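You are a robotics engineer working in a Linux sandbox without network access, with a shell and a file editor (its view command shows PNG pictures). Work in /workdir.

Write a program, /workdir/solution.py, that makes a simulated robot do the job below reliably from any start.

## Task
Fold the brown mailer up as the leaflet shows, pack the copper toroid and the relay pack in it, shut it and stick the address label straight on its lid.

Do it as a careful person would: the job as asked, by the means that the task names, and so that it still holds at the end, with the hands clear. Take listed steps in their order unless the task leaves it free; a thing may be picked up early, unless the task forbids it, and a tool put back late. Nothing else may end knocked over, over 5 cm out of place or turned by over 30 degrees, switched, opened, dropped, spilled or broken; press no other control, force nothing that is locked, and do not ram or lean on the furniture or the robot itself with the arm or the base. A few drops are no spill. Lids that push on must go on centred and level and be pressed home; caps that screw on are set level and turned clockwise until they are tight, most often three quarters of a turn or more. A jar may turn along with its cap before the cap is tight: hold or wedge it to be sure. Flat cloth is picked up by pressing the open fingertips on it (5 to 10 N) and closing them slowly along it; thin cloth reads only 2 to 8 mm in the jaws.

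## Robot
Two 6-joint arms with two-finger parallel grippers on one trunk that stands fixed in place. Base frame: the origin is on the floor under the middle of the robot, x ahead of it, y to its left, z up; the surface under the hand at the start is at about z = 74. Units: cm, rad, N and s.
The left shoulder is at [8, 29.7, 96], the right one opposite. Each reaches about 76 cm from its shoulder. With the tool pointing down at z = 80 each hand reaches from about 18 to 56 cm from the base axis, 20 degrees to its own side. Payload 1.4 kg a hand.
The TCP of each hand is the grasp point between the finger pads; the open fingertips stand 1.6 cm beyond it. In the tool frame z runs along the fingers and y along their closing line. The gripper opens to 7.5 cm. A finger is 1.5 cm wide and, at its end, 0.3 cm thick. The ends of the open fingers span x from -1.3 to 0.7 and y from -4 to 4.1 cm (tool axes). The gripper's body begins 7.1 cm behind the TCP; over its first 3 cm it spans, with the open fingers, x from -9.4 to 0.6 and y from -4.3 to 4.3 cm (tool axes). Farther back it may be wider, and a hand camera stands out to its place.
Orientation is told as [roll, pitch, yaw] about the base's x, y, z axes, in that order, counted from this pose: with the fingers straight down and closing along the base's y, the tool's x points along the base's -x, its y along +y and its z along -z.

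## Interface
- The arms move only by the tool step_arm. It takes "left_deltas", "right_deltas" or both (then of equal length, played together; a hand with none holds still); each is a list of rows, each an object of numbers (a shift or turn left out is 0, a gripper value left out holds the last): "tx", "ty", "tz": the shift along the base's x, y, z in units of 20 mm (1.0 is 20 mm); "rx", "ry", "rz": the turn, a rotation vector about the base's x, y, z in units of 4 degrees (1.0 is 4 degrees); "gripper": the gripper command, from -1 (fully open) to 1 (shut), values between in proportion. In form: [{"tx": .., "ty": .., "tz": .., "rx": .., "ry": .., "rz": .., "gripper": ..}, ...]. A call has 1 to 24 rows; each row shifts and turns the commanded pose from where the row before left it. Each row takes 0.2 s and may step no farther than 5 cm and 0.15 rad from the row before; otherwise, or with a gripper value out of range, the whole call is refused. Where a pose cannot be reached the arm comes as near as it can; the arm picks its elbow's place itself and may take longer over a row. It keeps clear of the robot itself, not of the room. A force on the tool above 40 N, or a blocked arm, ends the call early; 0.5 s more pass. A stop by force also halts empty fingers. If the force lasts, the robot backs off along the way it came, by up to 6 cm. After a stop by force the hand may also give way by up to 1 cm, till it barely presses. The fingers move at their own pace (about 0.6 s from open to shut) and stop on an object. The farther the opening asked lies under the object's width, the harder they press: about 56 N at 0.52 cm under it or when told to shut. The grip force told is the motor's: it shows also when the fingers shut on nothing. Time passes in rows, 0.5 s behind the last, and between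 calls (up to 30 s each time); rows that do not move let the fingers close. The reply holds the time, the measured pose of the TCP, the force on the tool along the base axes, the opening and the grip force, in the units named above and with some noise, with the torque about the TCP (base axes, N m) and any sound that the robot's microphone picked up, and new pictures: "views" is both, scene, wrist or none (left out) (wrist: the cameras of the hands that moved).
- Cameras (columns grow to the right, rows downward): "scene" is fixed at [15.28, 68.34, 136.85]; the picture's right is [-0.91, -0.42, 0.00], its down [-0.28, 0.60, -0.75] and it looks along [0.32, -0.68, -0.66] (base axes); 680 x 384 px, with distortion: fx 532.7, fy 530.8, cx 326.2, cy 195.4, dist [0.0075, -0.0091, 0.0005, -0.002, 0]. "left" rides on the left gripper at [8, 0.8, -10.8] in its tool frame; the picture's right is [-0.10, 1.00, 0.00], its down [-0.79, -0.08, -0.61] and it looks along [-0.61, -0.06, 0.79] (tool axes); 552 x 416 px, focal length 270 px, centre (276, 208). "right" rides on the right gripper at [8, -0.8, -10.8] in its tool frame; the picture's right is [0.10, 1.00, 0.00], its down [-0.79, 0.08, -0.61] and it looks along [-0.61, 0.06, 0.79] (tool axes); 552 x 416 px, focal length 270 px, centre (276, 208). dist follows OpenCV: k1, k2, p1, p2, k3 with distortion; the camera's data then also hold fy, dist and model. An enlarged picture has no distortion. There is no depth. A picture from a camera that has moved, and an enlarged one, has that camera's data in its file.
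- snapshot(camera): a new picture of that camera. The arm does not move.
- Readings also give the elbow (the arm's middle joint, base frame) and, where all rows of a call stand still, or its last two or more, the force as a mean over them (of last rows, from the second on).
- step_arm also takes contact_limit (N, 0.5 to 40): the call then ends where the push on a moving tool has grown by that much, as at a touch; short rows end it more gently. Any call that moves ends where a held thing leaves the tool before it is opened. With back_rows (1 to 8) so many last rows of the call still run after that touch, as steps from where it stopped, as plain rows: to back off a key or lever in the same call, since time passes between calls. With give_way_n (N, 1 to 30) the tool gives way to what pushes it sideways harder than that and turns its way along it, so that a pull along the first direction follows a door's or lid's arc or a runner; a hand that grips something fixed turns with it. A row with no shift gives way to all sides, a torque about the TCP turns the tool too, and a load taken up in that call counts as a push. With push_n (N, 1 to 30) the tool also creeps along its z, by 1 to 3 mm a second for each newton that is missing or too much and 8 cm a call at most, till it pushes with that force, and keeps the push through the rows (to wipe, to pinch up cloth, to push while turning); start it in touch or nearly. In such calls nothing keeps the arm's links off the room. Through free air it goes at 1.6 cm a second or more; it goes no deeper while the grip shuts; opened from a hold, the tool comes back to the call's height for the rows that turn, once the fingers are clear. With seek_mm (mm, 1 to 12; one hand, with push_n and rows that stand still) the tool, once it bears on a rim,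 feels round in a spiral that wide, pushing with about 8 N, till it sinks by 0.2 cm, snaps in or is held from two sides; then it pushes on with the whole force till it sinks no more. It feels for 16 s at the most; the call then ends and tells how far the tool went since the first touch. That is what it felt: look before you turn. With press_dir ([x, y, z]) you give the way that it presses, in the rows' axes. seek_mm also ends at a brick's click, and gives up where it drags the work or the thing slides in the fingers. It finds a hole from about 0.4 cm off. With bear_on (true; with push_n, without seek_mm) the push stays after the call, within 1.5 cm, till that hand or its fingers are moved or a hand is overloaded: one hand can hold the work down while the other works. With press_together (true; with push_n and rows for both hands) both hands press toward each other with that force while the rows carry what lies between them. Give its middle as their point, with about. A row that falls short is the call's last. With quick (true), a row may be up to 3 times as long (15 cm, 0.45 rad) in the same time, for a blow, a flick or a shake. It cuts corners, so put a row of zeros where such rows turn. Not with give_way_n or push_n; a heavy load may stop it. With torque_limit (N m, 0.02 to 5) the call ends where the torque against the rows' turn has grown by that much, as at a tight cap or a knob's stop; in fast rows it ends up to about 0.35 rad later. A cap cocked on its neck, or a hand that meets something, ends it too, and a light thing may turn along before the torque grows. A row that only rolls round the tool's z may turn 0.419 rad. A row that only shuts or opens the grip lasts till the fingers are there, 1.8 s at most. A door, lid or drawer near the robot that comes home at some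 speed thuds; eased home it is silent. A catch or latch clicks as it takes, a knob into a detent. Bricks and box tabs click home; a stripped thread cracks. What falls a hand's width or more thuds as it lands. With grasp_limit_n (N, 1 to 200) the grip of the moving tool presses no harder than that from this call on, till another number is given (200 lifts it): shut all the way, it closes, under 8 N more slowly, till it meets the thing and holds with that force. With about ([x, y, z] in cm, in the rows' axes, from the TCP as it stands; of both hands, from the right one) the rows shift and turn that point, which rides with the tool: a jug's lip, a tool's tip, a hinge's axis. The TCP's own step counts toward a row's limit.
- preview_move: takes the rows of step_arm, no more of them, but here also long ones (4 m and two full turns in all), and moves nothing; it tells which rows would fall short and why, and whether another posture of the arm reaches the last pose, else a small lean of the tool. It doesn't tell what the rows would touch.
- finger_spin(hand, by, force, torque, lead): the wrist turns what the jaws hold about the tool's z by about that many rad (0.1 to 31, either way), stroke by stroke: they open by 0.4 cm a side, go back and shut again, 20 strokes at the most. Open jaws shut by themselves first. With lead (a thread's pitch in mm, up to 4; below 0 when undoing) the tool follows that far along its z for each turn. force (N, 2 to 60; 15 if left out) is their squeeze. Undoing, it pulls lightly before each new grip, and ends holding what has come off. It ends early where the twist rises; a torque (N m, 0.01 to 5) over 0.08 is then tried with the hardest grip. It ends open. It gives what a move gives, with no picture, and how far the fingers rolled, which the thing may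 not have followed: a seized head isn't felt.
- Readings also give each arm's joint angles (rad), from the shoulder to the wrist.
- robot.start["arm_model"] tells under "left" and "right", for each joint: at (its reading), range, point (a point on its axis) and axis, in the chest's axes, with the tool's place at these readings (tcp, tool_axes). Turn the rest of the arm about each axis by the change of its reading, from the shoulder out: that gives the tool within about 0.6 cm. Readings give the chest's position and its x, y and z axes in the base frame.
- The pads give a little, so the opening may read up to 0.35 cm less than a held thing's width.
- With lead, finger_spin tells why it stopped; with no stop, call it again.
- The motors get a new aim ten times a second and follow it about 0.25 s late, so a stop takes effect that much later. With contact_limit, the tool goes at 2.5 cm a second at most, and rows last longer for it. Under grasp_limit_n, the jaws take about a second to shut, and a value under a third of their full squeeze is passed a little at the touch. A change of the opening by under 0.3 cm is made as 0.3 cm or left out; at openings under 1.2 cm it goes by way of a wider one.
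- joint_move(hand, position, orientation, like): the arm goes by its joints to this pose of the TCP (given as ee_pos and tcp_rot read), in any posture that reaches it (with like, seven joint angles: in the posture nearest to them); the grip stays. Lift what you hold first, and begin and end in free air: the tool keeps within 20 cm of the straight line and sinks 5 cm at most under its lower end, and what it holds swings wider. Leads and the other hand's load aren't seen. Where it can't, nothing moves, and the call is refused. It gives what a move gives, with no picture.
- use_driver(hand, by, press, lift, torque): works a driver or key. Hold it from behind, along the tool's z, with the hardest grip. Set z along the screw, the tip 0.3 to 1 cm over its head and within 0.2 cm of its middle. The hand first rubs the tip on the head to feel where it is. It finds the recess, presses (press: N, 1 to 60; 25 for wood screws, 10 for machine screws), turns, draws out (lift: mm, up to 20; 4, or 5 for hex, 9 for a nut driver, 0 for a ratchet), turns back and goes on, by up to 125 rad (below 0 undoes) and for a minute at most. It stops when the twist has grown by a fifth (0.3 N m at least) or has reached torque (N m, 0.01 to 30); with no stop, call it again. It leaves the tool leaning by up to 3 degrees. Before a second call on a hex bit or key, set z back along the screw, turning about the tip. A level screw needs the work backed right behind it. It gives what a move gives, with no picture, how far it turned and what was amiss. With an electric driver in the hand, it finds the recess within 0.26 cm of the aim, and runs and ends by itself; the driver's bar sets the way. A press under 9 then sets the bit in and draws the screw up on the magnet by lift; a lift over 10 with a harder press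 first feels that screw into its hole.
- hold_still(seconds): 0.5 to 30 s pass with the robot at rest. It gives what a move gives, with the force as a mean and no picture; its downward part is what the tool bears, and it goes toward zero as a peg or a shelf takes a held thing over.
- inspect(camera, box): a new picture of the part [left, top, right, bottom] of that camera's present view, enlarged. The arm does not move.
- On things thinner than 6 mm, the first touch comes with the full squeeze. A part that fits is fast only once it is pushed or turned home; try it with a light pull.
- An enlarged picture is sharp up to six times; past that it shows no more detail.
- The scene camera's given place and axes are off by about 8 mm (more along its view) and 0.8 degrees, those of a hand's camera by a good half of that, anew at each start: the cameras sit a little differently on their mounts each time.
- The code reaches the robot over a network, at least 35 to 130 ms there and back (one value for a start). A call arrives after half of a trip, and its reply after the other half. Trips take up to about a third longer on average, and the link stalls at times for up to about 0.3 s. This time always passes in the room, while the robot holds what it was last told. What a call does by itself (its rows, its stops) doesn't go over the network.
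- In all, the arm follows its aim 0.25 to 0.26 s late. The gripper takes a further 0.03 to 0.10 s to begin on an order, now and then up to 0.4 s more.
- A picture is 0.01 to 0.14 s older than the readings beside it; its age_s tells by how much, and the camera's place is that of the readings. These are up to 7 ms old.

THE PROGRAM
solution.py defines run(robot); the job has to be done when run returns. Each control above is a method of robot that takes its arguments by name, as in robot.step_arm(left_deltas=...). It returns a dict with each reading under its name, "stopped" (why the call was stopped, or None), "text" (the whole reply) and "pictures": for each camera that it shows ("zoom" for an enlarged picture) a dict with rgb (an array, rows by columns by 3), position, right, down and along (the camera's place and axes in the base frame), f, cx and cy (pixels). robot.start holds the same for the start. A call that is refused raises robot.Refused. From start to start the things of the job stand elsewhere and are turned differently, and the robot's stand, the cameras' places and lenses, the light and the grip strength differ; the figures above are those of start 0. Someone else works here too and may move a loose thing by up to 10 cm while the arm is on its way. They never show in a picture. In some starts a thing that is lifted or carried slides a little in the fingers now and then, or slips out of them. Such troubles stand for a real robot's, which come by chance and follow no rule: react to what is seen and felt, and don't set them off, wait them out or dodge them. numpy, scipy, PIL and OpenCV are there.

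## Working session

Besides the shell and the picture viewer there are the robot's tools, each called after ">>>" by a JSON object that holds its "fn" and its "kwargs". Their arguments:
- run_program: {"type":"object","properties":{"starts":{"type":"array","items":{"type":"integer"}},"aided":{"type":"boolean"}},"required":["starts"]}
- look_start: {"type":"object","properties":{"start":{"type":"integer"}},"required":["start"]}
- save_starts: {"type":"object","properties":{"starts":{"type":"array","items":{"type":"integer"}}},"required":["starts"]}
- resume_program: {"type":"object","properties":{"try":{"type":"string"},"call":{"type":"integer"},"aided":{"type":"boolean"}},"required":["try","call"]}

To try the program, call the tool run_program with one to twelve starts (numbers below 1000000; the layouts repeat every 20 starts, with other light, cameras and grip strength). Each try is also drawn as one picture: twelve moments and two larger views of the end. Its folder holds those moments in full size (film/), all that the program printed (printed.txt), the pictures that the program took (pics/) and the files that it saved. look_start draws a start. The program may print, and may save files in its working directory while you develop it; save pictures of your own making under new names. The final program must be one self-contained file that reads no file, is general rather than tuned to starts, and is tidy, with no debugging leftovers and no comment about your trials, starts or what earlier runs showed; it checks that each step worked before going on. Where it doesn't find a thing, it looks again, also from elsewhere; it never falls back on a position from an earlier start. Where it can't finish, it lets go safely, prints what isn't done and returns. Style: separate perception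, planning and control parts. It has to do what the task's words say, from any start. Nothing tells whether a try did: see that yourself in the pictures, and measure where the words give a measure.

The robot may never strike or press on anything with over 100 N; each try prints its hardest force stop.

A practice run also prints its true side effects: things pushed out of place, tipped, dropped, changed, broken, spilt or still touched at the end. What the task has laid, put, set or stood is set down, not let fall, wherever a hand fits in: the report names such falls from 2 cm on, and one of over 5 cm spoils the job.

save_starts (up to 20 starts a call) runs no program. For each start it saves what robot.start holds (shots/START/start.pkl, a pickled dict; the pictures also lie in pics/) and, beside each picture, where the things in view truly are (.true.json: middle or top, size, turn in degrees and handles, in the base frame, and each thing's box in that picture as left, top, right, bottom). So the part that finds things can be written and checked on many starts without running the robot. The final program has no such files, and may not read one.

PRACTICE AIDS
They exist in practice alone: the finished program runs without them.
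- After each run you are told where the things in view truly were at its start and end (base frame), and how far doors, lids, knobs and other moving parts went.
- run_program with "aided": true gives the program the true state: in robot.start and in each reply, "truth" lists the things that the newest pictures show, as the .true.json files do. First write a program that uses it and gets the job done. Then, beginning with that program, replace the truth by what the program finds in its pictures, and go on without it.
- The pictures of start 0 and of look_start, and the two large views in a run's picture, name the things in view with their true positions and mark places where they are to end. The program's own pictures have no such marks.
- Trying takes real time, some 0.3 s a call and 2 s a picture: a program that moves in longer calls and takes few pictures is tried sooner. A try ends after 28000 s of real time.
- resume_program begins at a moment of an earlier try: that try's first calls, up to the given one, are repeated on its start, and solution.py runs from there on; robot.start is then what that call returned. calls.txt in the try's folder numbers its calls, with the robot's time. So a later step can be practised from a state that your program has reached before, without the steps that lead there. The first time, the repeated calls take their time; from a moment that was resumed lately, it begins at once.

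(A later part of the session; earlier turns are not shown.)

>>> {"fn": "run_program", "kwargs": {"starts": [102,103,107,109,111,112,113,114,115,116,117,119], "aided": true}}

```text
start 102: the program ran to its end; ended at 1617 s after 741 calls; force stops 0; side effects: none; picture: runs/142_start102/film.png
truly, at the start (base frame, cm): brown mailer middle [45.6, 7.0, 74.1], turned 89.0 degrees; copper toroid middle [28.5, 27.8, 74.8], turned -85.0 degrees; brown mailer inside top [45.2, 7.0, 74.3], turned 89.0 degrees; relay pack middle [51.6, 34.6, 74.8], turned 172.0 degrees; address label middle [26.7, -36.8, 81.6], turned -93.0 degrees; brown mailer right lid wing middle [31.3, 17.0, 74.1], turned to 0.0 degrees (shut 90.0, open 0.0); brown mailer right back ear middle [38.6, 17.6, 74.1], turned to 0.0 degrees (shut 90.0, open 0.0); brown mailer left lid wing middle [30.9, -2.4, 74.1], turned to 0.0 degrees (shut 90.0, open 0.0); brown mailer left back ear middle [38.2, -3.3, 74.1], turned to 0.0 degrees (shut 90.0, open 0.0); brown mailer right wall top middle [45.9, 21.8, 74.1], turned to -0.0 degrees (shut 90.0, open 0.0); brown mailer right outer wall middle [45.8, 18.7, 74.1], turned to -0.0 degrees (shut 90.0, open 0.0); brown mailer right inner wall middle [46.0, 24.8, 74.1], turned to -0.0 degrees (shut 90.0, open 0.0); brown mailer left inner wall middle [45.2, -10.8, 74.1], turned to -0.0 degrees (shut 90.0, open 0.0); brown mailer left wall top middle [45.3, -7.8, 74.1], turned to -0.0 degrees (shut 90.0, open 0.0); brown mailer lid middle [31.1, 7.3, 74.1], turned to -0.0 degrees (shut 90.0, open 0.0); brown mailer left outer wall middle [45.4, -4.6, 74.1], turned to -0.0 degrees (shut 90.0, open 0.0)
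truly, at the end (base frame, cm): address label middle [37.9, -13.4, 79.7], turned -89.0 degrees; brown mailer right wall top middle [37.6, -20.3, 79.8], turned to 80.7 degrees (shut 90.0, open 0.0); label feeder middle [32.4, -37.2, 77.7], turned -93.0 degrees; brown mailer right outer wall middle [37.6, -20.7, 77.0], turned to 89.6 degrees (shut 90.0, open 0.0); brown mailer right lid wing middle [37.7, -19.6, 77.5], turned to 88.9 degrees (shut 90.0, open 0.0); brown mailer right front ear middle [34.9, -20.5, 76.8], turned to 89.4 degrees (shut 90.0, open 0.0); brown mailer right inner wall middle [37.5, -20.0, 77.1], turned to 98.4 degrees (shut 90.0, open 0.0); brown mailer lid middle [37.1, -11.8, 79.5], turned to 91.4 degrees (shut 90.0, open 0.0); brown mailer front wall middle [32.5, -12.1, 76.9], turned to 89.2 degrees (shut 90.0, open 0.0); brown mailer tuck flap middle [32.8, -12.1, 76.9], turned to 88.1 degrees (shut 90.0, open 0.0); brown mailer back wall middle [41.6, -11.6, 77.0], turned to 91.3 degrees (shut 90.0, open 0.0); brown mailer left wall top middle [36.6, -3.3, 79.8], turned to 82.0 degrees (shut 90.0, open 0.0); brown mailer left lid wing middle [36.8, -4.1, 77.5], turned to 90.1 degrees (shut 90.0, open 0.0); brown mailer left inner wall middle [36.6, -3.7, 77.1], turned to 97.2 degrees (shut 90.0, open 0.0); brown mailer left outer wall middle [36.6, -3.0, 77.0], turned to 89.5 degrees (shut 90.0, open 0.0); leaflet middle [71.8, 7.7, 87.3], turned -89.0 degrees
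truly, parts that move: brown mailer right lid wing turns from 90 (shut) to 0 (open) degrees: 0 at the start, 0 to 142.7 on the way, 88.9 at the end; brown mailer right back ear turns from 90 (shut) to 0 (open) degrees: 0 at the start, -6.3 to 160 on the way, 89.4 at the end; brown mailer left lid wing turns from 90 (shut) to 0 (open) degrees: 0 at the start, -1.1 to 150.7 on the way, 90.1 at the end; brown mailer left back ear turns from 90 (shut) to 0 (open) degrees: 0 at the start, -17.6 to 161 on the way, 89.4 at the end; brown mailer right wall top turns from 90 (shut) to 0 (open) degrees: -0 at the start, -0.1 to 95.7 on the way, 80.7 at the end; brown mailer right outer wall turns from 90 (shut) to 0 (open) degrees: -0 at the start, -0.1 to 90.5 on the way, 89.6 at the end; brown mailer right inner wall turns from 90 (shut) to 0 (open) degrees: -0 at the start, -0 to 109.5 on the way, 98.4 at the end; brown mailer left inner wall turns from 90 (shut) to 0 (open) degrees: -0 at the start, -0.1 to 111.8 on the way, 97.2 at the end

start 103: the program ran to its end; ended at 1353 s after 651 calls; force stops 0; side effects: none; picture: runs/142_start103/film.png
truly, at the start (base frame, cm): brown mailer middle [33.1, -7.2, 74.1], turned -93.0 degrees; copper toroid middle [49.9, 7.8, 74.8], turned 71.0 degrees; brown mailer inside top [33.5, -7.2, 74.3], turned -93.0 degrees; relay pack middle [60.4, 19.8, 74.8], turned -178.0 degrees; address label middle [42.9, -42.1, 81.6], turned -123.0 degrees; brown mailer left inner wall middle [34.1, 10.6, 74.1], turned to -0.0 degrees (shut 90.0, open 0.0); brown mailer left wall top middle [33.9, 7.5, 74.1], turned to -0.0 degrees (shut 90.0, open 0.0); brown mailer left outer wall middle [33.7, 4.4, 74.1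], turned to -0.0 degrees (shut 90.0, open 0.0); brown mailer left front ear middle [26.5, 3.6, 74.1], turned to -0.0 degrees (shut 90.0, open 0.0); brown mailer left back ear middle [40.9, 2.8, 74.1], turned to 0.0 degrees (shut 90.0, open 0.0); brown mailer right wall top middle [32.4, -22.0, 74.1], turned to -0.0 degrees (shut 90.0, open 0.0); brown mailer right inner wall middle [32.2, -25.0, 74.1], turned to 0.0 degrees (shut 90.0, open 0.0); brown mailer right outer wall middle [32.5, -18.9, 74.1], turned to -0.0 degrees (shut 90.0, open 0.0); brown mailer right front ear middle [25.4, -17.3, 74.1], turned to -0.0 degrees (shut 90.0, open 0.0); brown mailer right back ear middle [39.8, -18.0, 74.1], turned to 0.0 degrees (shut 90.0, open 0.0); brown mailer left lid wing middle [48.1, 1.7, 74.1], turned to 0.0 degrees (shut 90.0, open 0.0)
truly, at the end (base frame, cm): address label middle [37.8, 0.0, 79.8], turned -93.0 degrees; brown mailer left wall top middle [37.6, 9.5, 79.8], turned to 83.2 degrees (shut 90.0, open 0.0); label feeder middle [47.6, -45.3, 77.7], turned -123.0 degrees; brown mailer left outer wall middle [37.6, 9.9, 77.0], turned to 89.5 degrees (shut 90.0, open 0.0); brown mailer left inner wall middle [37.6, 9.2, 77.1], turned to 96.0 degrees (shut 90.0, open 0.0); brown mailer left lid wing middle [37.7, 8.6, 77.5], turned to 92.0 degrees (shut 90.0, open 0.0); brown mailer right wall top middle [37.0, -7.5, 79.8], turned to 82.2 degrees (shut 90.0, open 0.0); brown mailer right outer wall middle [37.0, -7.8, 77.0], turned to 89.5 degrees (shut 90.0, open 0.0); brown mailer right inner wall middle [37.0, -7.1, 77.1], turned to 97.0 degrees (shut 90.0, open 0.0); brown mailer right lid wing middle [37.2, -6.7, 77.5], turned to 89.3 degrees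 (shut 90.0, open 0.0); brown mailer lid middle [37.3, 1.0, 79.5], turned to 91.5 degrees (shut 90.0, open 0.0); brown mailer front wall middle [32.7, 1.2, 76.9], turned to 89.1 degrees (shut 90.0, open 0.0); brown mailer tuck flap middle [33.0, 1.2, 76.9], turned to 88.0 degrees (shut 90.0, open 0.0); brown mailer back wall middle [41.8, 0.9, 77.0], turned to 91.4 degrees (shut 90.0, open 0.0)
truly, parts that move: brown mailer left inner wall turns from 90 (shut) to 0 (open) degrees: -0 at the start, -0 to 110.7 on the way, 96 at the end; brown mailer left wall top turns from 90 (shut) to 0 (open) degrees: -0 at the start, -0.1 to 98.8 on the way, 83.2 at the end; brown mailer left outer wall turns from 90 (shut) to 0 (open) degrees: -0 at the start, -0.1 to 90.4 on the way, 89.5 at the end; brown mailer left front ear turns from 90 (shut) to 0 (open) degrees: -0 at the start, -1.4 to 157.8 on the way, 89.4 at the end; brown mailer left back ear turns from 90 (shut) to 0 (open) degrees: 0 at the start, -12.7 to 151.4 on the way, 89.4 at the end; brown mailer right wall top turns from 90 (shut) to 0 (open) degrees: -0 at the start, -0.3 to 91.8 on the way, 82.2 at the end; brown mailer right inner wall turns from 90 (shut) to 0 (open) degrees: 0 at the start, 0 to 111.3 on the way, 97 at the end; brown mailer right outer wall turns from 90 (shut) to 0 (open) degrees: -0 at the start, -0.1 to 90.5 on the way, 89.5 at the end

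start 107: the program ran to its end; ended at 1535 s after 737 calls; force stops 0; side effects: none; picture: runs/142_start107/film.png
truly, at the start (base frame, cm): brown mailer middle [36.9, -14.9, 74.1], turned 33.0 degrees; copper toroid middle [31.6, 25.6, 74.8], turned -70.0 degrees; brown mailer inside top [36.7, -14.6, 74.3], turned 33.0 degrees; relay pack middle [42.2, 24.0, 74.8], turned -156.0 degrees; address label middle [40.9, -35.9, 81.6], turned -113.0 degrees; brown mailer left front ear middle [32.1, -26.7, 74.1], turned to -0.0 degrees (shut 90.0, open 0.0); brown mailer left outer wall middle [27.2, -21.3, 74.1], turned to -0.0 degrees (shut 90.0, open 0.0); brown mailer left wall top middle [24.5, -23.0, 74.1], turned to -0.0 degrees (shut 90.0, open 0.0); brown mailer front wall middle [40.9, -21.1, 74.1], turned to 0.0 degrees (shut 90.0, open 0.0); brown mailer right lid wing middle [37.2, 2.5, 74.1], turned to 0.0 degrees (shut 90.0, open 0.0); brown mailer tuck flap middle [25.3, 3.0, 74.1], turned to -0.0 degrees (shut 90.0, open 0.0); brown mailer left inner wall middle [22.0, -24.6, 74.1], turned to -0.0 degrees (shut 90.0, open 0.0); brown mailer left back ear middle [24.3, -14.6, 74.1], turned to 0.0 degrees (shut 90.0, open 0.0); brown mailer lid middle [29.0, -2.7, 74.1], turned to -0.0 degrees (shut 90.0, open 0.0); brown mailer back wall middle [32.9, -8.8, 74.1], turned to -0.0 degrees (shut 90.0, open 0.0); brown mailer right back ear middle [41.8, -3.2, 74.1], turned to 0.0 degrees (shut 90.0, open 0.0)
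truly, at the end (base frame, cm): address label middle [38.6, 1.0, 79.8], turned -90.0 degrees; label feeder middle [46.2, -38.0, 77.7], turned -113.0 degrees; brown mailer left wall top middle [37.7, 11.0, 79.8], turned to 84.9 degrees (shut 90.0, open 0.0); brown mailer left outer wall middle [37.7, 11.3, 77.0], turned to 89.5 degrees (shut 90.0, open 0.0); brown mailer left lid wing middle [37.8, 10.2, 77.6], turned to 90.1 degrees (shut 90.0, open 0.0); brown mailer right wall top middle [38.1, -6.1, 79.8], turned to 79.0 degrees (shut 90.0, open 0.0); brown mailer right outer wall middle [38.1, -6.4, 77.0], turned to 89.6 degrees (shut 90.0, open 0.0); brown mailer right front ear middle [35.4, -6.1, 76.8], turned to 89.4 degrees (shut 90.0, open 0.0); brown mailer right inner wall middle [38.0, -5.7, 77.2], turned to 100.1 degrees (shut 90.0, open 0.0); brown mailer lid middle [37.9, 2.5, 79.6], turned to 91.2 degrees (shut 90.0, open 0.0); brown mailer right lid wing middle [38.2, -5.3, 77.6], turned to 88.9 degrees (shut 90.0, open 0.0); brown mailer tuck flap middle [33.6, 2.4, 76.9], turned to 88.3 degrees (shut 90.0, open 0.0); brown mailer front wall middle [33.3, 2.4, 76.9], turned to 89.2 degrees (shut 90.0, open 0.0); brown mailer back wall middle [42.3, 2.6, 77.0], turned to 91.3 degrees (shut 90.0, open 0.0); leaflet middle [72.2, -9.8, 87.3], turned -90.0 degrees
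truly, parts that move: brown mailer left front ear turns from 90 (shut) to 0 (open) degrees: -0 at the start, -0.1 to 154.8 on the way, 89.3 at the end; brown mailer left outer wall turns from 90 (shut) to 0 (open) degrees: -0 at the start, -0.1 to 90.5 on the way, 89.5 at the end; brown mailer left wall top turns from 90 (shut) to 0 (open) degrees: -0 at the start, -0 to 99.3 on the way, 84.9 at the end; brown mailer front wall turns from 90 (shut) to 0 (open) degrees: 0 at the start, 0 to 127.8 on the way, 89.2 at the end; brown mailer right lid wing turns from 90 (shut) to 0 (open) degrees: 0 at the start, 0 to 147.9 on the way, 88.9 at the end; brown mailer tuck flap turns from 90 (shut) to 0 (open) degrees: -0 at the start, -10.8 to 136.1 on the way, 88.3 at the end; brown mailer left inner wall turns from 90 (shut) to 0 (open) degrees: -0 at the start, -0 to 107.6 on the way, 94.3 at the end; brown mailer left back ear turns from 90 (shut) to 0 (open) degrees: 0 at the start, -13.5 to 155.2 on the way, 89.4 at the end

start 109: the program ran to its end; ended at 1560 s after 753 calls; force stops 0; side effects: none; picture: runs/142_start109/film.png
truly, at the start (base frame, cm): brown mailer middle [26.3, -1.3, 74.1], turned -97.0 degrees; copper toroid middle [36.2, 23.3, 74.8], turned -121.0 degrees; brown mailer inside top [26.7, -1.3, 74.3], turned -97.0 degrees; relay pack middle [35.5, 34.2, 74.8], turned 17.0 degrees; address label middle [42.4, -36.0, 81.6], turned -95.0 degrees; brown mailer right back ear middle [32.2, -12.5, 74.1], turned to 0.0 degrees (shut 90.0, open 0.0); brown mailer right outer wall middle [24.9, -12.9, 74.1], turned to -0.0 degrees (shut 90.0, open 0.0); brown mailer left inner wall middle [28.4, 16.4, 74.1], turned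 to -0.0 degrees (shut 90.0, open 0.0); brown mailer right wall top middle [24.5, -16.0, 74.1], turned to -0.0 degrees (shut 90.0, open 0.0); brown mailer right lid wing middle [39.6, -12.6, 74.1], turned to 0.0 degrees (shut 90.0, open 0.0); brown mailer right inner wall middle [24.2, -19.0, 74.1], turned to -0.0 degrees (shut 90.0, open 0.0); brown mailer left wall top middle [28.0, 13.4, 74.1], turned to -0.0 degrees (shut 90.0, open 0.0); brown mailer back wall middle [33.6, -2.2, 74.1], turned to -0.0 degrees (shut 90.0, open 0.0); brown mailer left outer wall middle [27.7, 10.3, 74.1], turned to -0.0 degrees (shut 90.0, open 0.0); brown mailer left back ear middle [34.7, 8.2, 74.1], turned to 0.0 degrees (shut 90.0, open 0.0); brown mailer right front ear middle [17.9, -10.8, 74.1], turned to -0.0 degrees (shut 90.0, open 0.0)
truly, at the end (base frame, cm): brown mailer middle [38.0, 6.3, 74.1], turned -89.0 degrees; address label middle [39.0, 5.2, 79.8], turned -86.0 degrees; label feeder middle [48.0, -36.4, 77.7], turned -95.0 degrees; brown mailer left wall top middle [37.8, 14.8, 79.8], turned to 82.8 degrees (shut 90.0, open 0.0); brown mailer left outer wall middle [37.8, 15.1, 77.0], turned to 89.5 degrees (shut 90.0, open 0.0); brown mailer left front ear middle [35.2, 14.7, 76.8], turned to 89.4 degrees (shut 90.0, open 0.0); brown mailer left inner wall middle [37.8, 14.4, 77.1], turned to 96.4 degrees (shut 90.0, open 0.0); brown mailer left lid wing middle [38.0, 14.0, 77.5], turned to 89.3 degrees (shut 90.0, open 0.0); brown mailer lid middle [38.0, 6.3, 79.5], turned to 91.5 degrees (shut 90.0, open 0.0); brown mailer front wall middle [33.4, 6.2, 76.9], turned to 89.1 degrees (shut 90.0, open 0.0); brown mailer tuck flap middle [33.7, 6.2, 76.9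], turned to 88.0 degrees (shut 90.0, open 0.0); brown mailer back wall middle [42.5, 6.4, 77.0], turned to 91.3 degrees (shut 90.0, open 0.0); brown mailer right wall top middle [38.2, -2.3, 79.8], turned to 82.9 degrees (shut 90.0, open 0.0); brown mailer right outer wall middle [38.2, -2.6, 77.0], turned to 89.5 degrees (shut 90.0, open 0.0); brown mailer right front ear middle [35.6, -2.3, 76.8], turned to 89.4 degrees (shut 90.0, open 0.0); brown mailer right inner wall middle [38.2, -1.9, 77.1], turned to 96.3 degrees (shut 90.0, open 0.0)
truly, parts that move: brown mailer right back ear turns from 90 (shut) to 0 (open) degrees: 0 at the start, -1.2 to 160.3 on the way, 89.4 at the end; brown mailer right outer wall turns from 90 (shut) to 0 (open) degrees: -0 at the start, -0 to 90.5 on the way, 89.5 at the end; brown mailer left inner wall turns from 90 (shut) to 0 (open) degrees: -0 at the start, -0 to 109.9 on the way, 96.4 at the end; brown mailer right wall top turns from 90 (shut) to 0 (open) degrees: -0 at the start, -0 to 92.8 on the way, 82.9 at the end; brown mailer right lid wing turns from 90 (shut) to 0 (open) degrees: 0 at the start, -0.9 to 146.1 on the way, 88.9 at the end; brown mailer right inner wall turns from 90 (shut) to 0 (open) degrees: -0 at the start, -0 to 109.7 on the way, 96.3 at the end; brown mailer left wall top turns from 90 (shut) to 0 (open) degrees: -0 at the start, -0.2 to 98.3 on the way, 82.8 at the end; brown mailer back wall turns from 90 (shut) to 0 (open) degrees: -0 at the start, -0.1 to 142.4 on the way, 91.3 at the end

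start 111: the program ran to its end; ended at 1502 s after 725 calls; force stops 0; side effects: none; picture: runs/142_start111/film.png
truly, at the start (base frame, cm): brown mailer middle [21.6, 0.2, 74.1], turned -94.0 degrees; copper toroid middle [52.8, 14.5, 74.8], turned -104.0 degrees; brown mailer inside top [22.0, 0.2, 74.3], turned -94.0 degrees; relay pack middle [43.4, 32.5, 74.8], turned -103.0 degrees; address label middle [43.9, -39.9, 81.6], turned -58.0 degrees; brown mailer right back ear middle [28.0, -10.8, 74.1], turned to 0.0 degrees (shut 90.0, open 0.0); brown mailer left back ear middle [29.6, 10.0, 74.1], turned to 0.0 degrees (shut 90.0, open 0.0); brown mailer right lid wing middle [35.4, -10.6, 74.1], turned to 0.0 degrees (shut 90.0, open 0.0); brown mailer left lid wing middle [36.8, 8.7, 74.1], turned to 0.0 degrees (shut 90.0, open 0.0); brown mailer left inner wall middle [23.0, 18.0, 74.1], turned to -0.0 degrees (shut 90.0, open 0.0); brown mailer left wall top middle [22.8, 14.9, 74.1], turned to -0.0 degrees (shut 90.0, open 0.0); brown mailer left outer wall middle [22.5, 11.8, 74.1], turned to -0.0 degrees (shut 90.0, open 0.0); brown mailer right outer wall middle [20.7, -11.4, 74.1], turned to -0.0 degrees (shut 90.0, open 0.0); brown mailer right wall top middle [20.5, -14.6, 74.1], turned to -0.0 degrees (shut 90.0, open 0.0); brown mailer right inner wall middle [20.3, -17.6, 74.1], turned to -0.0 degrees (shut 90.0, open 0.0); brown mailer back wall middle [29.0, -0.4, 74.1], turned to -0.0 degrees (shut 90.0, open 0.0)
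truly, at the end (base frame, cm): address label middle [40.3, -7.0, 79.7], turned -78.0 degrees; label feeder middle [48.8, -36.9, 77.7], turned -58.0 degrees; brown mailer right wall top middle [42.1, -14.0, 79.8], turned to 80.9 degrees (shut 90.0, open 0.0); brown mailer right outer wall middle [42.2, -14.4, 77.0], turned to 89.6 degrees (shut 90.0, open 0.0); brown mailer right inner wall middle [42.0, -13.7, 77.1], turned to 98.2 degrees (shut 90.0, open 0.0); brown mailer right lid wing middle [42.1, -13.2, 77.5], turned to 88.9 degrees (shut 90.0, open 0.0); brown mailer lid middle [40.2, -5.7, 79.5], turned to 91.5 degrees (shut 90.0, open 0.0); brown mailer front wall middle [35.7, -6.8, 76.9], turned to 89.1 degrees (shut 90.0, open 0.0); brown mailer tuck flap middle [36.0, -6.7, 76.9], turned to 88.0 degrees (shut 90.0, open 0.0); brown mailer back wall middle [44.5, -4.7, 77.0], turned to 91.4 degrees (shut 90.0, open 0.0); brown mailer left wall top middle [38.2, 2.5, 79.8], turned to 82.8 degrees (shut 90.0, open 0.0); brown mailer left outer wall middle [38.1, 2.9, 77.0], turned to 89.5 degrees (shut 90.0, open 0.0); brown mailer left inner wall middle [38.3, 2.2, 77.1], turned to 96.4 degrees (shut 90.0, open 0.0); brown mailer left lid wing middle [38.5, 1.8, 77.5], turned to 89.8 degrees (shut 90.0, open 0.0); brown mailer left front ear middle [35.6, 1.9, 76.8], turned to 89.4 degrees (shut 90.0, open 0.0); leaflet middle [69.7, 5.7, 87.3], turned -93.0 degrees
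truly, parts that move: brown mailer right back ear turns from 90 (shut) to 0 (open) degrees: 0 at the start, -1.1 to 161.2 on the way, 89.4 at the end; brown mailer left back ear turns from 90 (shut) to 0 (open) degrees: 0 at the start, -12.7 to 154 on the way, 89.4 at the end; brown mailer right lid wing turns from 90 (shut) to 0 (open) degrees: 0 at the start, 0 to 147.6 on the way, 88.9 at the end; brown mailer left lid wing turns from 90 (shut) to 0 (open) degrees: 0 at the start, -1 to 150.4 on the way, 89.8 at the end; brown mailer left inner wall turns from 90 (shut) to 0 (open) degrees: -0 at the start, -0 to 109.3 on the way, 96.4 at the end; brown mailer left wall top turns from 90 (shut) to 0 (open) degrees: -0 at the start, -0.2 to 99.1 on the way, 82.8 at the end; brown mailer left outer wall turns from 90 (shut) to 0 (open) degrees: -0 at the start, -0.1 to 90.4 on the way, 89.5 at the end; brown mailer right outer wall turns from 90 (shut) to 0 (open) degrees: -0 at the start, -0 to 90.5 on the way, 89.6 at the end

start 112: the program ran to its end; ended at 1542 s after 700 calls; force stops 0; side effects: none; picture: runs/142_start112/film.png
truly, at the start (base frame, cm): brown mailer middle [23.6, -9.1, 74.1], turned -89.0 degrees; copper toroid middle [41.9, 17.2, 74.8], turned -102.0 degrees; brown mailer inside top [24.0, -9.1, 74.3], turned -89.0 degrees; relay pack middle [50.2, 12.8, 74.8], turned 21.0 degrees; address label middle [32.5, -43.5, 81.6], turned -109.0 degrees; brown mailer right back ear middle [31.1, -19.4, 74.1], turned to 0.0 degrees (shut 90.0, open 0.0); brown mailer right outer wall middle [23.9, -20.8, 74.1], turned to -0.0 degrees (shut 90.0, open 0.0); brown mailer right wall top middle [24.0, -23.9, 74.1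], turned to -0.0 degrees (shut 90.0, open 0.0); brown mailer right inner wall middle [24.1, -27.0, 74.1], turned to -0.0 degrees (shut 90.0, open 0.0); brown mailer back wall middle [31.0, -9.0, 74.1], turned to -0.0 degrees (shut 90.0, open 0.0); brown mailer right front ear middle [16.7, -19.8, 74.1], turned to -0.0 degrees (shut 90.0, open 0.0); brown mailer right lid wing middle [38.4, -18.5, 74.1], turned to 0.0 degrees (shut 90.0, open 0.0); brown mailer lid middle [38.2, -8.8, 74.1], turned to -0.0 degrees (shut 90.0, open 0.0); brown mailer front wall middle [16.3, -9.3, 74.1], turned to 0.0 degrees (shut 90.0, open 0.0); brown mailer tuck flap middle [45.0, -8.6, 74.1], turned to -0.0 degrees (shut 90.0, open 0.0); brown mailer left back ear middle [30.6, 1.5, 74.1], turned to 0.0 degrees (shut 90.0, open 0.0)
truly, at the end (base frame, cm): brown mailer middle [38.2, -2.7, 74.1], turned -84.0 degrees; address label middle [38.8, -4.0, 79.7], turned -85.0 degrees; label feeder middle [37.9, -45.4, 77.7], turned -109.0 degrees; brown mailer right wall top middle [39.0, -11.2, 79.8], turned to 79.7 degrees (shut 90.0, open 0.0); brown mailer right outer wall middle [39.0, -11.5, 77.0], turned to 89.6 degrees (shut 90.0, open 0.0); brown mailer right front ear middle [36.4, -11.4, 76.8], turned to 89.4 degrees (shut 90.0, open 0.0); brown mailer right inner wall middle [39.0, -10.8, 77.2], turned to 99.5 degrees (shut 90.0, open 0.0); brown mailer right lid wing middle [39.1, -10.4, 77.5], turned to 88.9 degrees (shut 90.0, open 0.0); brown mailer left wall top middle [37.3, 5.8, 79.8], turned to 80.9 degrees (shut 90.0, open 0.0); brown mailer left outer wall middle [37.3, 6.1, 77.0], turned to 89.6 degrees (shut 90.0, open 0.0); brown mailer left inner wall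 middle [37.3, 5.4, 77.1], turned to 98.3 degrees (shut 90.0, open 0.0); brown mailer left lid wing middle [37.5, 5.0, 77.5], turned to 90.0 degrees (shut 90.0, open 0.0); brown mailer lid middle [38.2, -2.7, 79.5], turned to 91.5 degrees (shut 90.0, open 0.0); leaflet middle [65.2, -19.8, 87.3], turned -89.0 degrees; brown mailer front wall middle [33.6, -3.2, 76.9], turned to 89.1 degrees (shut 90.0, open 0.0); brown mailer tuck flap middle [33.9, -3.1, 76.9], turned to 88.0 degrees (shut 90.0, open 0.0)
truly, parts that move: brown mailer right back ear turns from 90 (shut) to 0 (open) degrees: 0 at the start, -11.6 to 162.4 on the way, 89.4 at the end; brown mailer right outer wall turns from 90 (shut) to 0 (open) degrees: -0 at the start, -0.1 to 90.5 on the way, 89.6 at the end; brown mailer right wall top turns from 90 (shut) to 0 (open) degrees: -0 at the start, -0.4 to 90.9 on the way, 79.7 at the end; brown mailer right inner wall turns from 90 (shut) to 0 (open) degrees: -0 at the start, -0 to 108.7 on the way, 99.5 at the end; brown mailer back wall turns from 90 (shut) to 0 (open) degrees: -0 at the start, -0.2 to 141.8 on the way, 91.4 at the end; brown mailer right front ear turns from 90 (shut) to 0 (open) degrees: -0 at the start, -1.7 to 154.7 on the way, 89.4 at the end; brown mailer right lid wing turns from 90 (shut) to 0 (open) degrees: 0 at the start, 0 to 148.5 on the way, 88.9 at the end; brown mailer lid turns from 90 (shut) to 0 (open) degrees: -0 at the start, -4.8 to 91.5 on the way, 91.5 at the end

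start 113: the program ran to its end; ended at 1474 s after 692 calls; force stops 0; side effects: none; picture: runs/142_start113/film.png
truly, at the start (base frame, cm): brown mailer middle [27.1, -6.3, 74.1], turned -87.0 degrees; copper toroid middle [36.2, 21.5, 74.8], turned -39.0 degrees; brown mailer inside top [27.5, -6.3, 74.3], turned -87.0 degrees; relay pack middle [49.9, 8.3, 74.8], turned 79.0 degrees; address label middle [43.1, -32.5, 81.6], turned -77.0 degrees; brown mailer right back ear middle [34.8, -16.5, 74.1], turned to 0.0 degrees (shut 90.0, open 0.0); brown mailer left wall top middle [26.4, 8.4, 74.1], turned to -0.0 degrees (shut 90.0, open 0.0); brown mailer left inner wall middle [26.3, 11.5, 74.1], turned to -0.0 degrees (shut 90.0, open 0.0); brown mailer left back ear middle [33.8, 4.4, 74.1], turned to 0.0 degrees (shut 90.0, open 0.0); brown mailer left outer wall middle [26.6, 5.3, 74.1], turned to -0.0 degrees (shut 90.0, open 0.0); brown mailer right lid wing middle [42.0, -15.4, 74.1], turned to 0.0 degrees (shut 90.0, open 0.0); brown mailer right outer wall middle [27.6, -18.0, 74.1], turned to -0.0 degrees (shut 90.0, open 0.0); brown mailer right wall top middle [27.8, -21.1, 74.1], turned to -0.0 degrees (shut 90.0, open 0.0); brown mailer right inner wall middle [27.9, -24.2, 74.1], turned to -0.0 degrees (shut 90.0, open 0.0); brown mailer back wall middle [34.5, -6.0, 74.1], turned to -0.0 degrees (shut 90.0, open 0.0); brown mailer left lid wing middle [41.2, 4.0, 74.1], turned to 0.0 degrees (shut 90.0, open 0.0)
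truly, at the end (base frame, cm): address label middle [38.4, 1.9, 79.7], turned -97.0 degrees; label feeder middle [48.6, -31.2, 77.7], turned -77.0 degrees; brown mailer left wall top middle [38.3, 11.3, 79.8], turned to 84.5 degrees (shut 90.0, open 0.0); brown mailer left outer wall middle [38.3, 11.6, 77.0], turned to 89.5 degrees (shut 90.0, open 0.0); brown mailer left inner wall middle [38.3, 10.9, 77.1], turned to 94.7 degrees (shut 90.0, open 0.0); brown mailer left lid wing middle [38.5, 10.4, 77.5], turned to 89.9 degrees (shut 90.0, open 0.0); brown mailer right wall top middle [38.2, -5.8, 79.8], turned to 81.9 degrees (shut 90.0, open 0.0); brown mailer right outer wall middle [38.2, -6.1, 77.0], turned to 89.5 degrees (shut 90.0, open 0.0); brown mailer right inner wall middle [38.2, -5.4, 77.1], turned to 97.2 degrees (shut 90.0, open 0.0); brown mailer right lid wing middle [38.4, -5.0, 77.5], turned to 89.5 degrees (shut 90.0, open 0.0); brown mailer lid middle [38.3, 2.7, 79.5], turned to 91.5 degrees (shut 90.0, open 0.0); brown mailer front wall middle [33.7, 2.8, 76.9], turned to 89.1 degrees (shut 90.0, open 0.0); brown mailer tuck flap middle [34.0, 2.8, 76.9], turned to 88.0 degrees (shut 90.0, open 0.0); brown mailer back wall middle [42.7, 2.7, 77.0], turned to 91.4 degrees (shut 90.0, open 0.0)
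truly, parts that move: brown mailer right back ear turns from 90 (shut) to 0 (open) degrees: 0 at the start, -1 to 159.4 on the way, 89.4 at the end; brown mailer left wall top turns from 90 (shut) to 0 (open) degrees: -0 at the start, -0.1 to 99.1 on the way, 84.5 at the end; brown mailer left inner wall turns from 90 (shut) to 0 (open) degrees: -0 at the start, -0.1 to 107.8 on the way, 94.7 at the end; brown mailer left back ear turns from 90 (shut) to 0 (open) degrees: 0 at the start, -13.1 to 159.2 on the way, 89.4 at the end; brown mailer left outer wall turns from 90 (shut) to 0 (open) degrees: -0 at the start, -0.1 to 90.4 on the way, 89.5 at the end; brown mailer right lid wing turns from 90 (shut) to 0 (open) degrees: 0 at the start, 0 to 149.8 on the way, 89.5 at the end; brown mailer right outer wall turns from 90 (shut) to 0 (open) degrees: -0 at the start, -0.1 to 90.5 on the way, 89.5 at the end; brown mailer right wall top turns from 90 (shut) to 0 (open) degrees: -0 at the start, -0.4 to 93.4 on the way, 81.9 at the end

start 114: the program ran to its end; ended at 1301 s after 604 calls; force stops 0; side effects: none; picture: runs/142_start114/film.png
truly, at the start (base frame, cm): brown mailer middle [38.2, 2.4, 74.1], turned -85.0 degrees; copper toroid middle [48.5, 26.3, 74.8], turned 20.0 degrees; brown mailer inside top [38.6, 2.4, 74.3], turned -85.0 degrees; relay pack middle [32.5, 27.2, 74.8], turned -124.0 degrees; address label middle [57.9, -29.0, 81.6], turned -109.0 degrees; brown mailer left front ear middle [30.2, 12.2, 74.1], turned to -0.0 degrees (shut 90.0, open 0.0); brown mailer left wall top middle [36.9, 17.1, 74.1], turned to -0.0 degrees (shut 90.0, open 0.0); brown mailer left inner wall middle [36.7, 20.2, 74.1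], turned to -0.0 degrees (shut 90.0, open 0.0); brown mailer left outer wall middle [37.2, 14.0, 74.1], turned to -0.0 degrees (shut 90.0, open 0.0); brown mailer right front ear middle [32.0, -8.6, 74.1], turned to -0.0 degrees (shut 90.0, open 0.0); brown mailer front wall middle [31.0, 1.7, 74.1], turned to 0.0 degrees (shut 90.0, open 0.0); brown mailer left back ear middle [44.5, 13.4, 74.1], turned to 0.0 degrees (shut 90.0, open 0.0); brown mailer right outer wall middle [39.3, -9.2, 74.1], turned to -0.0 degrees (shut 90.0, open 0.0); brown mailer right wall top middle [39.6, -12.3, 74.1], turned to -0.0 degrees (shut 90.0, open 0.0); brown mailer right inner wall middle [39.8, -15.4, 74.1], turned to -0.0 degrees (shut 90.0, open 0.0); brown mailer back wall middle [45.6, 3.0, 74.1], turned to -0.0 degrees (shut 90.0, open 0.0)
truly, at the end (base frame, cm): brown mailer middle [38.2, 0.6, 74.1], turned -91.0 degrees; address label middle [38.5, -0.4, 79.7], turned -91.0 degrees; brown mailer left wall top middle [38.4, 9.2, 79.8], turned to 84.5 degrees (shut 90.0, open 0.0); brown mailer right wall top middle [38.0, -7.9, 79.8], turned to 81.1 degrees (shut 90.0, open 0.0); brown mailer left outer wall middle [38.4, 9.5, 77.0], turned to 89.5 degrees (shut 90.0, open 0.0); brown mailer left inner wall middle [38.3, 8.8, 77.1], turned to 94.8 degrees (shut 90.0, open 0.0); brown mailer left lid wing middle [38.5, 8.3, 77.5], turned to 89.7 degrees (shut 90.0, open 0.0); brown mailer right outer wall middle [38.0, -8.2, 77.0], turned to 89.6 degrees (shut 90.0, open 0.0); brown mailer right front ear middle [35.4, -7.8, 76.8], turned to 89.4 degrees (shut 90.0, open 0.0); brown mailer right inner wall middle [38.1, -7.5, 77.1], turned to 98.1 degrees (shut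 90.0, open 0.0); brown mailer right lid wing middle [38.2, -7.1, 77.5], turned to 88.9 degrees (shut 90.0, open 0.0); label feeder middle [63.3, -30.9, 77.7], turned -109.0 degrees; brown mailer lid middle [38.2, 0.6, 79.5], turned to 91.3 degrees (shut 90.0, open 0.0); brown mailer tuck flap middle [33.9, 0.7, 76.9], turned to 88.2 degrees (shut 90.0, open 0.0); brown mailer front wall middle [33.6, 0.7, 76.9], turned to 89.1 degrees (shut 90.0, open 0.0); brown mailer back wall middle [42.7, 0.6, 77.0], turned to 91.3 degrees (shut 90.0, open 0.0)
truly, parts that move: brown mailer left front ear turns from 90 (shut) to 0 (open) degrees: -0 at the start, -1.5 to 153.1 on the way, 89.3 at the end; brown mailer left wall top turns from 90 (shut) to 0 (open) degrees: -0 at the start, -0 to 98.9 on the way, 84.5 at the end; brown mailer left inner wall turns from 90 (shut) to 0 (open) degrees: -0 at the start, -0 to 109.3 on the way, 94.8 at the end; brown mailer left outer wall turns from 90 (shut) to 0 (open) degrees: -0 at the start, -0.1 to 90.4 on the way, 89.5 at the end; brown mailer right front ear turns from 90 (shut) to 0 (open) degrees: -0 at the start, -1.5 to 155.1 on the way, 89.4 at the end; brown mailer front wall turns from 90 (shut) to 0 (open) degrees: 0 at the start, 0 to 135.1 on the way, 89.1 at the end; brown mailer left back ear turns from 90 (shut) to 0 (open) degrees: 0 at the start, -1.1 to 160.3 on the way, 89.4 at the end; brown mailer right outer wall turns from 90 (shut) to 0 (open) degrees: -0 at the start, -0.1 to 90.5 on the way, 89.6 at the end

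start 115: the program ran to its end; ended at 1638 s after 738 calls; force stops 0; side effects: order label is still touched; picture: runs/142_start115/film.png
truly, at the start (base frame, cm): brown mailer middle [34.5, -11.0, 74.1], turned -91.0 degrees; copper toroid middle [55.3, 6.2, 74.8], turned -60.0 degrees; brown mailer inside top [34.9, -11.0, 74.3], turned -91.0 degrees; relay pack middle [46.5, 23.6, 74.8], turned 26.0 degrees; address label middle [54.0, -36.1, 81.6], turned -58.0 degrees; brown mailer left inner wall middle [34.7, 6.9, 74.1], turned to -0.0 degrees (shut 90.0, open 0.0); brown mailer left wall top middle [34.7, 3.8, 74.1], turned to -0.0 degrees (shut 90.0, open 0.0); brown mailer left outer wall middle [34.6, 0.7, 74.1], turned to -0.0 degrees (shut 90.0, open 0.0); brown mailer left front ear middle [27.4, -0.4, 74.1], turned to -0.0 degrees (shut 90.0, open 0.0); brown mailer left back ear middle [41.8, -0.7, 74.1], turned to 0.0 degrees (shut 90.0, open 0.0); brown mailer right front ear middle [27.1, -21.3, 74.1], turned to -0.0 degrees (shut 90.0, open 0.0); brown mailer front wall middle [27.1, -10.9, 74.1], turned to 0.0 degrees (shut 90.0, open 0.0); brown mailer left lid wing middle [49.1, -1.5, 74.1], turned to 0.0 degrees (shut 90.0, open 0.0); brown mailer right outer wall middle [34.3, -22.6, 74.1], turned to -0.0 degrees (shut 90.0, open 0.0); brown mailer right wall top middle [34.2, -25.8, 74.1], turned to -0.0 degrees (shut 90.0, open 0.0); brown mailer back wall middle [41.8, -11.1, 74.1], turned to -0.0 degrees (shut 90.0, open 0.0)
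truly, at the end (base frame, cm): address label middle [36.1, -31.5, 90.6], turned -164.0 degrees; brown mailer right wall top middle [39.0, -12.3, 79.8], turned to 80.9 degrees (shut 90.0, open 0.0); brown mailer right outer wall middle [39.1, -12.6, 77.0], turned to 89.6 degrees (shut 90.0, open 0.0); brown mailer right inner wall middle [38.9, -11.9, 77.1], turned to 98.3 degrees (shut 90.0, open 0.0); brown mailer right lid wing middle [39.0, -11.5, 77.5], turned to 88.9 degrees (shut 90.0, open 0.0); brown mailer left wall top middle [35.3, 4.4, 79.8], turned to 83.2 degrees (shut 90.0, open 0.0); label feeder middle [58.8, -33.1, 77.7], turned -58.0 degrees; brown mailer left outer wall middle [35.2, 4.7, 77.0], turned to 89.5 degrees (shut 90.0, open 0.0); brown mailer left inner wall middle [35.4, 4.0, 77.1], turned to 96.0 degrees (shut 90.0, open 0.0); brown mailer left lid wing middle [35.6, 3.6, 77.5], turned to 89.6 degrees (shut 90.0, open 0.0); brown mailer lid middle [37.2, -3.9, 79.5], turned to 91.5 degrees (shut 90.0, open 0.0); brown mailer front wall middle [32.7, -4.9, 76.9], turned to 89.1 degrees (shut 90.0, open 0.0); brown mailer tuck flap middle [33.0, -4.9, 76.9], turned to 88.0 degrees (shut 90.0, open 0.0); brown mailer back wall middle [41.5, -3.0, 77.0], turned to 91.4 degrees (shut 90.0, open 0.0)
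truly, parts that move: brown mailer left inner wall turns from 90 (shut) to 0 (open) degrees: -0 at the start, -0 to 109.8 on the way, 96 at the end; brown mailer left wall top turns from 90 (shut) to 0 (open) degrees: -0 at the start, -0.1 to 98.4 on the way, 83.2 at the end; brown mailer left outer wall turns from 90 (shut) to 0 (open) degrees: -0 at the start, -0.1 to 90.4 on the way, 89.5 at the end; brown mailer left front ear turns from 90 (shut) to 0 (open) degrees: -0 at the start, -2.9 to 156.7 on the way, 89.4 at the end; brown mailer left back ear turns from 90 (shut) to 0 (open) degrees: 0 at the start, -13.9 to 153.1 on the way, 89.4 at the end; brown mailer right front ear turns from 90 (shut) to 0 (open) degrees: -0 at the start, -2.9 to 156.4 on the way, 89.4 at the end; brown mailer front wall turns from 90 (shut) to 0 (open) degrees: 0 at the start, 0 to 135.9 on the way, 89.1 at the end; brown mailer left lid wing turns from 90 (shut) to 0 (open) degrees: 0 at the start, -0.9 to 150 on the way, 89.6 at the end

start 116: the program ran to its end; ended at 1545 s after 731 calls; force stops 0; side effects: order label is still touched; picture: runs/142_start116/film.png
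truly, at the start (base frame, cm): brown mailer middle [23.1, -3.7, 74.1], turned -99.0 degrees; copper toroid middle [50.1, 19.9, 74.8], turned -89.0 degrees; brown mailer inside top [23.5, -3.7, 74.3], turned -99.0 degrees; relay pack middle [45.8, 32.9, 74.8], turned 64.0 degrees; address label middle [26.5, -45.5, 81.6], turned -69.0 degrees; brown mailer right back ear middle [28.7, -15.1, 74.1], turned to 0.0 degrees (shut 90.0, open 0.0); brown mailer right lid wing middle [36.0, -15.5, 74.1], turned to 0.0 degrees (shut 90.0, open 0.0); brown mailer back wall middle [30.4, -4.8, 74.1], turned to -0.0 degrees (shut 90.0, open 0.0); brown mailer lid middle [37.5, -5.9, 74.1], turned to -0.0 degrees (shut 90.0, open 0.0); brown mailer right outer wall middle [21.4, -15.2, 74.1], turned to -0.0 degrees (shut 90.0, open 0.0); brown mailer right wall top middle [20.9, -18.3, 74.1], turned to -0.0 degrees (shut 90.0, open 0.0); brown mailer tuck flap middle [44.3, -6.9, 74.1], turned to -0.0 degrees (shut 90.0, open 0.0); brown mailer right inner wall middle [20.4, -21.3, 74.1], turned to -0.0 degrees (shut 90.0, open 0.0); brown mailer right front ear middle [14.4, -12.9, 74.1], turned to -0.0 degrees (shut 90.0, open 0.0); brown mailer left back ear middle [31.8, 5.6, 74.1], turned to 0.0 degrees (shut 90.0, open 0.0); brown mailer left lid wing middle [39.0, 3.7, 74.1], turned to 0.0 degrees (shut 90.0, open 0.0)
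truly, at the end (base frame, cm): brown mailer middle [37.0, -20.9, 74.1], turned -92.0 degrees; address label middle [33.5, -31.5, 90.6], turned 16.0 degrees; brown mailer right wall top middle [36.8, -29.4, 79.8], turned to 81.2 degrees (shut 90.0, open 0.0); brown mailer right lid wing middle [36.9, -28.7, 77.6], turned to 88.9 degrees (shut 90.0, open 0.0); brown mailer right inner wall middle [36.8, -29.1, 77.1], turned to 98.0 degrees (shut 90.0, open 0.0); brown mailer right outer wall middle [36.8, -29.8, 77.0], turned to 89.6 degrees (shut 90.0, open 0.0); brown mailer right front ear middle [34.1, -29.3, 76.8], turned to 89.4 degrees (shut 90.0, open 0.0); brown mailer lid middle [37.1, -20.9, 79.6], turned to 90.3 degrees (shut 90.0, open 0.0); brown mailer tuck flap middle [32.7, -20.8, 77.1], turned to 89.3 degrees (shut 90.0, open 0.0); brown mailer front wall middle [32.4, -20.8, 76.9], turned to 89.1 degrees (shut 90.0, open 0.0); brown mailer back wall middle [41.5, -21.1, 77.0], turned to 91.3 degrees (shut 90.0, open 0.0); label feeder middle [31.8, -43.5, 77.7], turned -68.0 degrees; brown mailer left wall top middle [37.3, -12.4, 79.8], turned to 84.3 degrees (shut 90.0, open 0.0); brown mailer left lid wing middle [37.4, -13.2, 77.6], turned to 89.8 degrees (shut 90.0, open 0.0); brown mailer left inner wall middle [37.3, -12.8, 77.1], turned to 94.9 degrees (shut 90.0, open 0.0); brown mailer left outer wall middle [37.3, -12.1, 77.0], turned to 89.5 degrees (shut 90.0, open 0.0)
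truly, parts that move: brown mailer right back ear turns from 90 (shut) to 0 (open) degrees: 0 at the start, -14.2 to 161.4 on the way, 89.4 at the end; brown mailer right lid wing turns from 90 (shut) to 0 (open) degrees: 0 at the start, -0.3 to 147 on the way, 88.9 at the end; brown mailer back wall turns from 90 (shut) to 0 (open) degrees: -0 at the start, -0.1 to 143 on the way, 91.3 at the end; brown mailer lid turns from 90 (shut) to 0 (open) degrees: -0 at the start, -4.9 to 91.5 on the way, 90.3 at the end; brown mailer right outer wall turns from 90 (shut) to 0 (open) degrees: -0 at the start, -0.1 to 90.5 on the way, 89.6 at the end; brown mailer right wall top turns from 90 (shut) to 0 (open) degrees: -0 at the start, -0.1 to 92.6 on the way, 81.2 at the end; brown mailer tuck flap turns from 90 (shut) to 0 (open) degrees: -0 at the start, -10.4 to 135.2 on the way, 89.3 at the end; brown mailer right inner wall turns from 90 (shut) to 0 (open) degrees: -0 at the start, -0 to 109.1 on the way, 98 at the end

start 117: the program ran to its end; ended at 1380 s after 644 calls; force stops 0; side effects: none; picture: runs/142_start117/film.png
truly, at the start (base frame, cm): brown mailer middle [32.1, 3.1, 74.1], turned -99.0 degrees; copper toroid middle [60.8, 12.6, 74.8], turned -39.0 degrees; brown mailer inside top [32.5, 3.0, 74.3], turned -99.0 degrees; relay pack middle [38.3, 34.7, 74.8], turned -48.0 degrees; address label middle [38.1, -37.2, 81.6], turned -107.0 degrees; brown mailer right outer wall middle [30.3, -8.5, 74.1], turned to -0.0 degrees (shut 90.0, open 0.0); brown mailer right wall top middle [29.9, -11.6, 74.1], turned to -0.0 degrees (shut 90.0, open 0.0); brown mailer right back ear middle [37.6, -8.4, 74.1], turned to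 0.0 degrees (shut 90.0, open 0.0); brown mailer right inner wall middle [29.4, -14.6, 74.1], turned to -0.0 degrees (shut 90.0, open 0.0); brown mailer right front ear middle [23.4, -6.2, 74.1], turned to -0.0 degrees (shut 90.0, open 0.0); brown mailer right lid wing middle [45.0, -8.7, 74.1], turned to 0.0 degrees (shut 90.0, open 0.0); brown mailer back wall middle [39.4, 1.9, 74.1], turned to -0.0 degrees (shut 90.0, open 0.0); brown mailer left front ear middle [26.6, 14.5, 74.1], turned to -0.0 degrees (shut 90.0, open 0.0); brown mailer front wall middle [24.9, 4.1, 74.1], turned to -0.0 degrees (shut 90.0, open 0.0); brown mailer left wall top middle [34.3, 17.7, 74.1], turned to -0.0 degrees (shut 90.0, open 0.0); brown mailer left outer wall middle [33.8, 14.6, 74.1], turned to -0.0 degrees (shut 90.0, open 0.0)
truly, at the end (base frame, cm): brown mailer middle [37.6, -6.0, 74.1], turned -86.0 degrees; address label middle [38.3, -7.8, 79.7], turned -86.0 degrees; label feeder middle [43.5, -38.9, 77.7], turned -107.0 degrees; brown mailer right wall top middle [38.2, -14.5, 79.8], turned to 82.9 degrees (shut 90.0, open 0.0); brown mailer right outer wall middle [38.3, -14.9, 77.0], turned to 89.5 degrees (shut 90.0, open 0.0); brown mailer right inner wall middle [38.2, -14.1, 77.1], turned to 96.3 degrees (shut 90.0, open 0.0); brown mailer right lid wing middle [38.3, -13.7, 77.5], turned to 88.9 degrees (shut 90.0, open 0.0); brown mailer lid middle [37.6, -6.0, 79.5], turned to 91.5 degrees (shut 90.0, open 0.0); brown mailer front wall middle [33.0, -6.4, 76.9], turned to 89.1 degrees (shut 90.0, open 0.0); brown mailer tuck flap middle [33.3, -6.3, 76.9], turned to 88.0 degrees (shut 90.0, open 0.0); brown mailer back wall middle [42.1, -5.7, 77.0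], turned to 91.4 degrees (shut 90.0, open 0.0); brown mailer left wall top middle [37.0, 2.5, 79.8], turned to 83.1 degrees (shut 90.0, open 0.0); brown mailer left outer wall middle [37.0, 2.8, 77.0], turned to 89.5 degrees (shut 90.0, open 0.0); brown mailer left inner wall middle [37.0, 2.1, 77.1], turned to 96.1 degrees (shut 90.0, open 0.0); brown mailer left front ear middle [34.4, 2.3, 76.8], turned to 89.4 degrees (shut 90.0, open 0.0); brown mailer left lid wing middle [37.2, 1.7, 77.5], turned to 90.2 degrees (shut 90.0, open 0.0)
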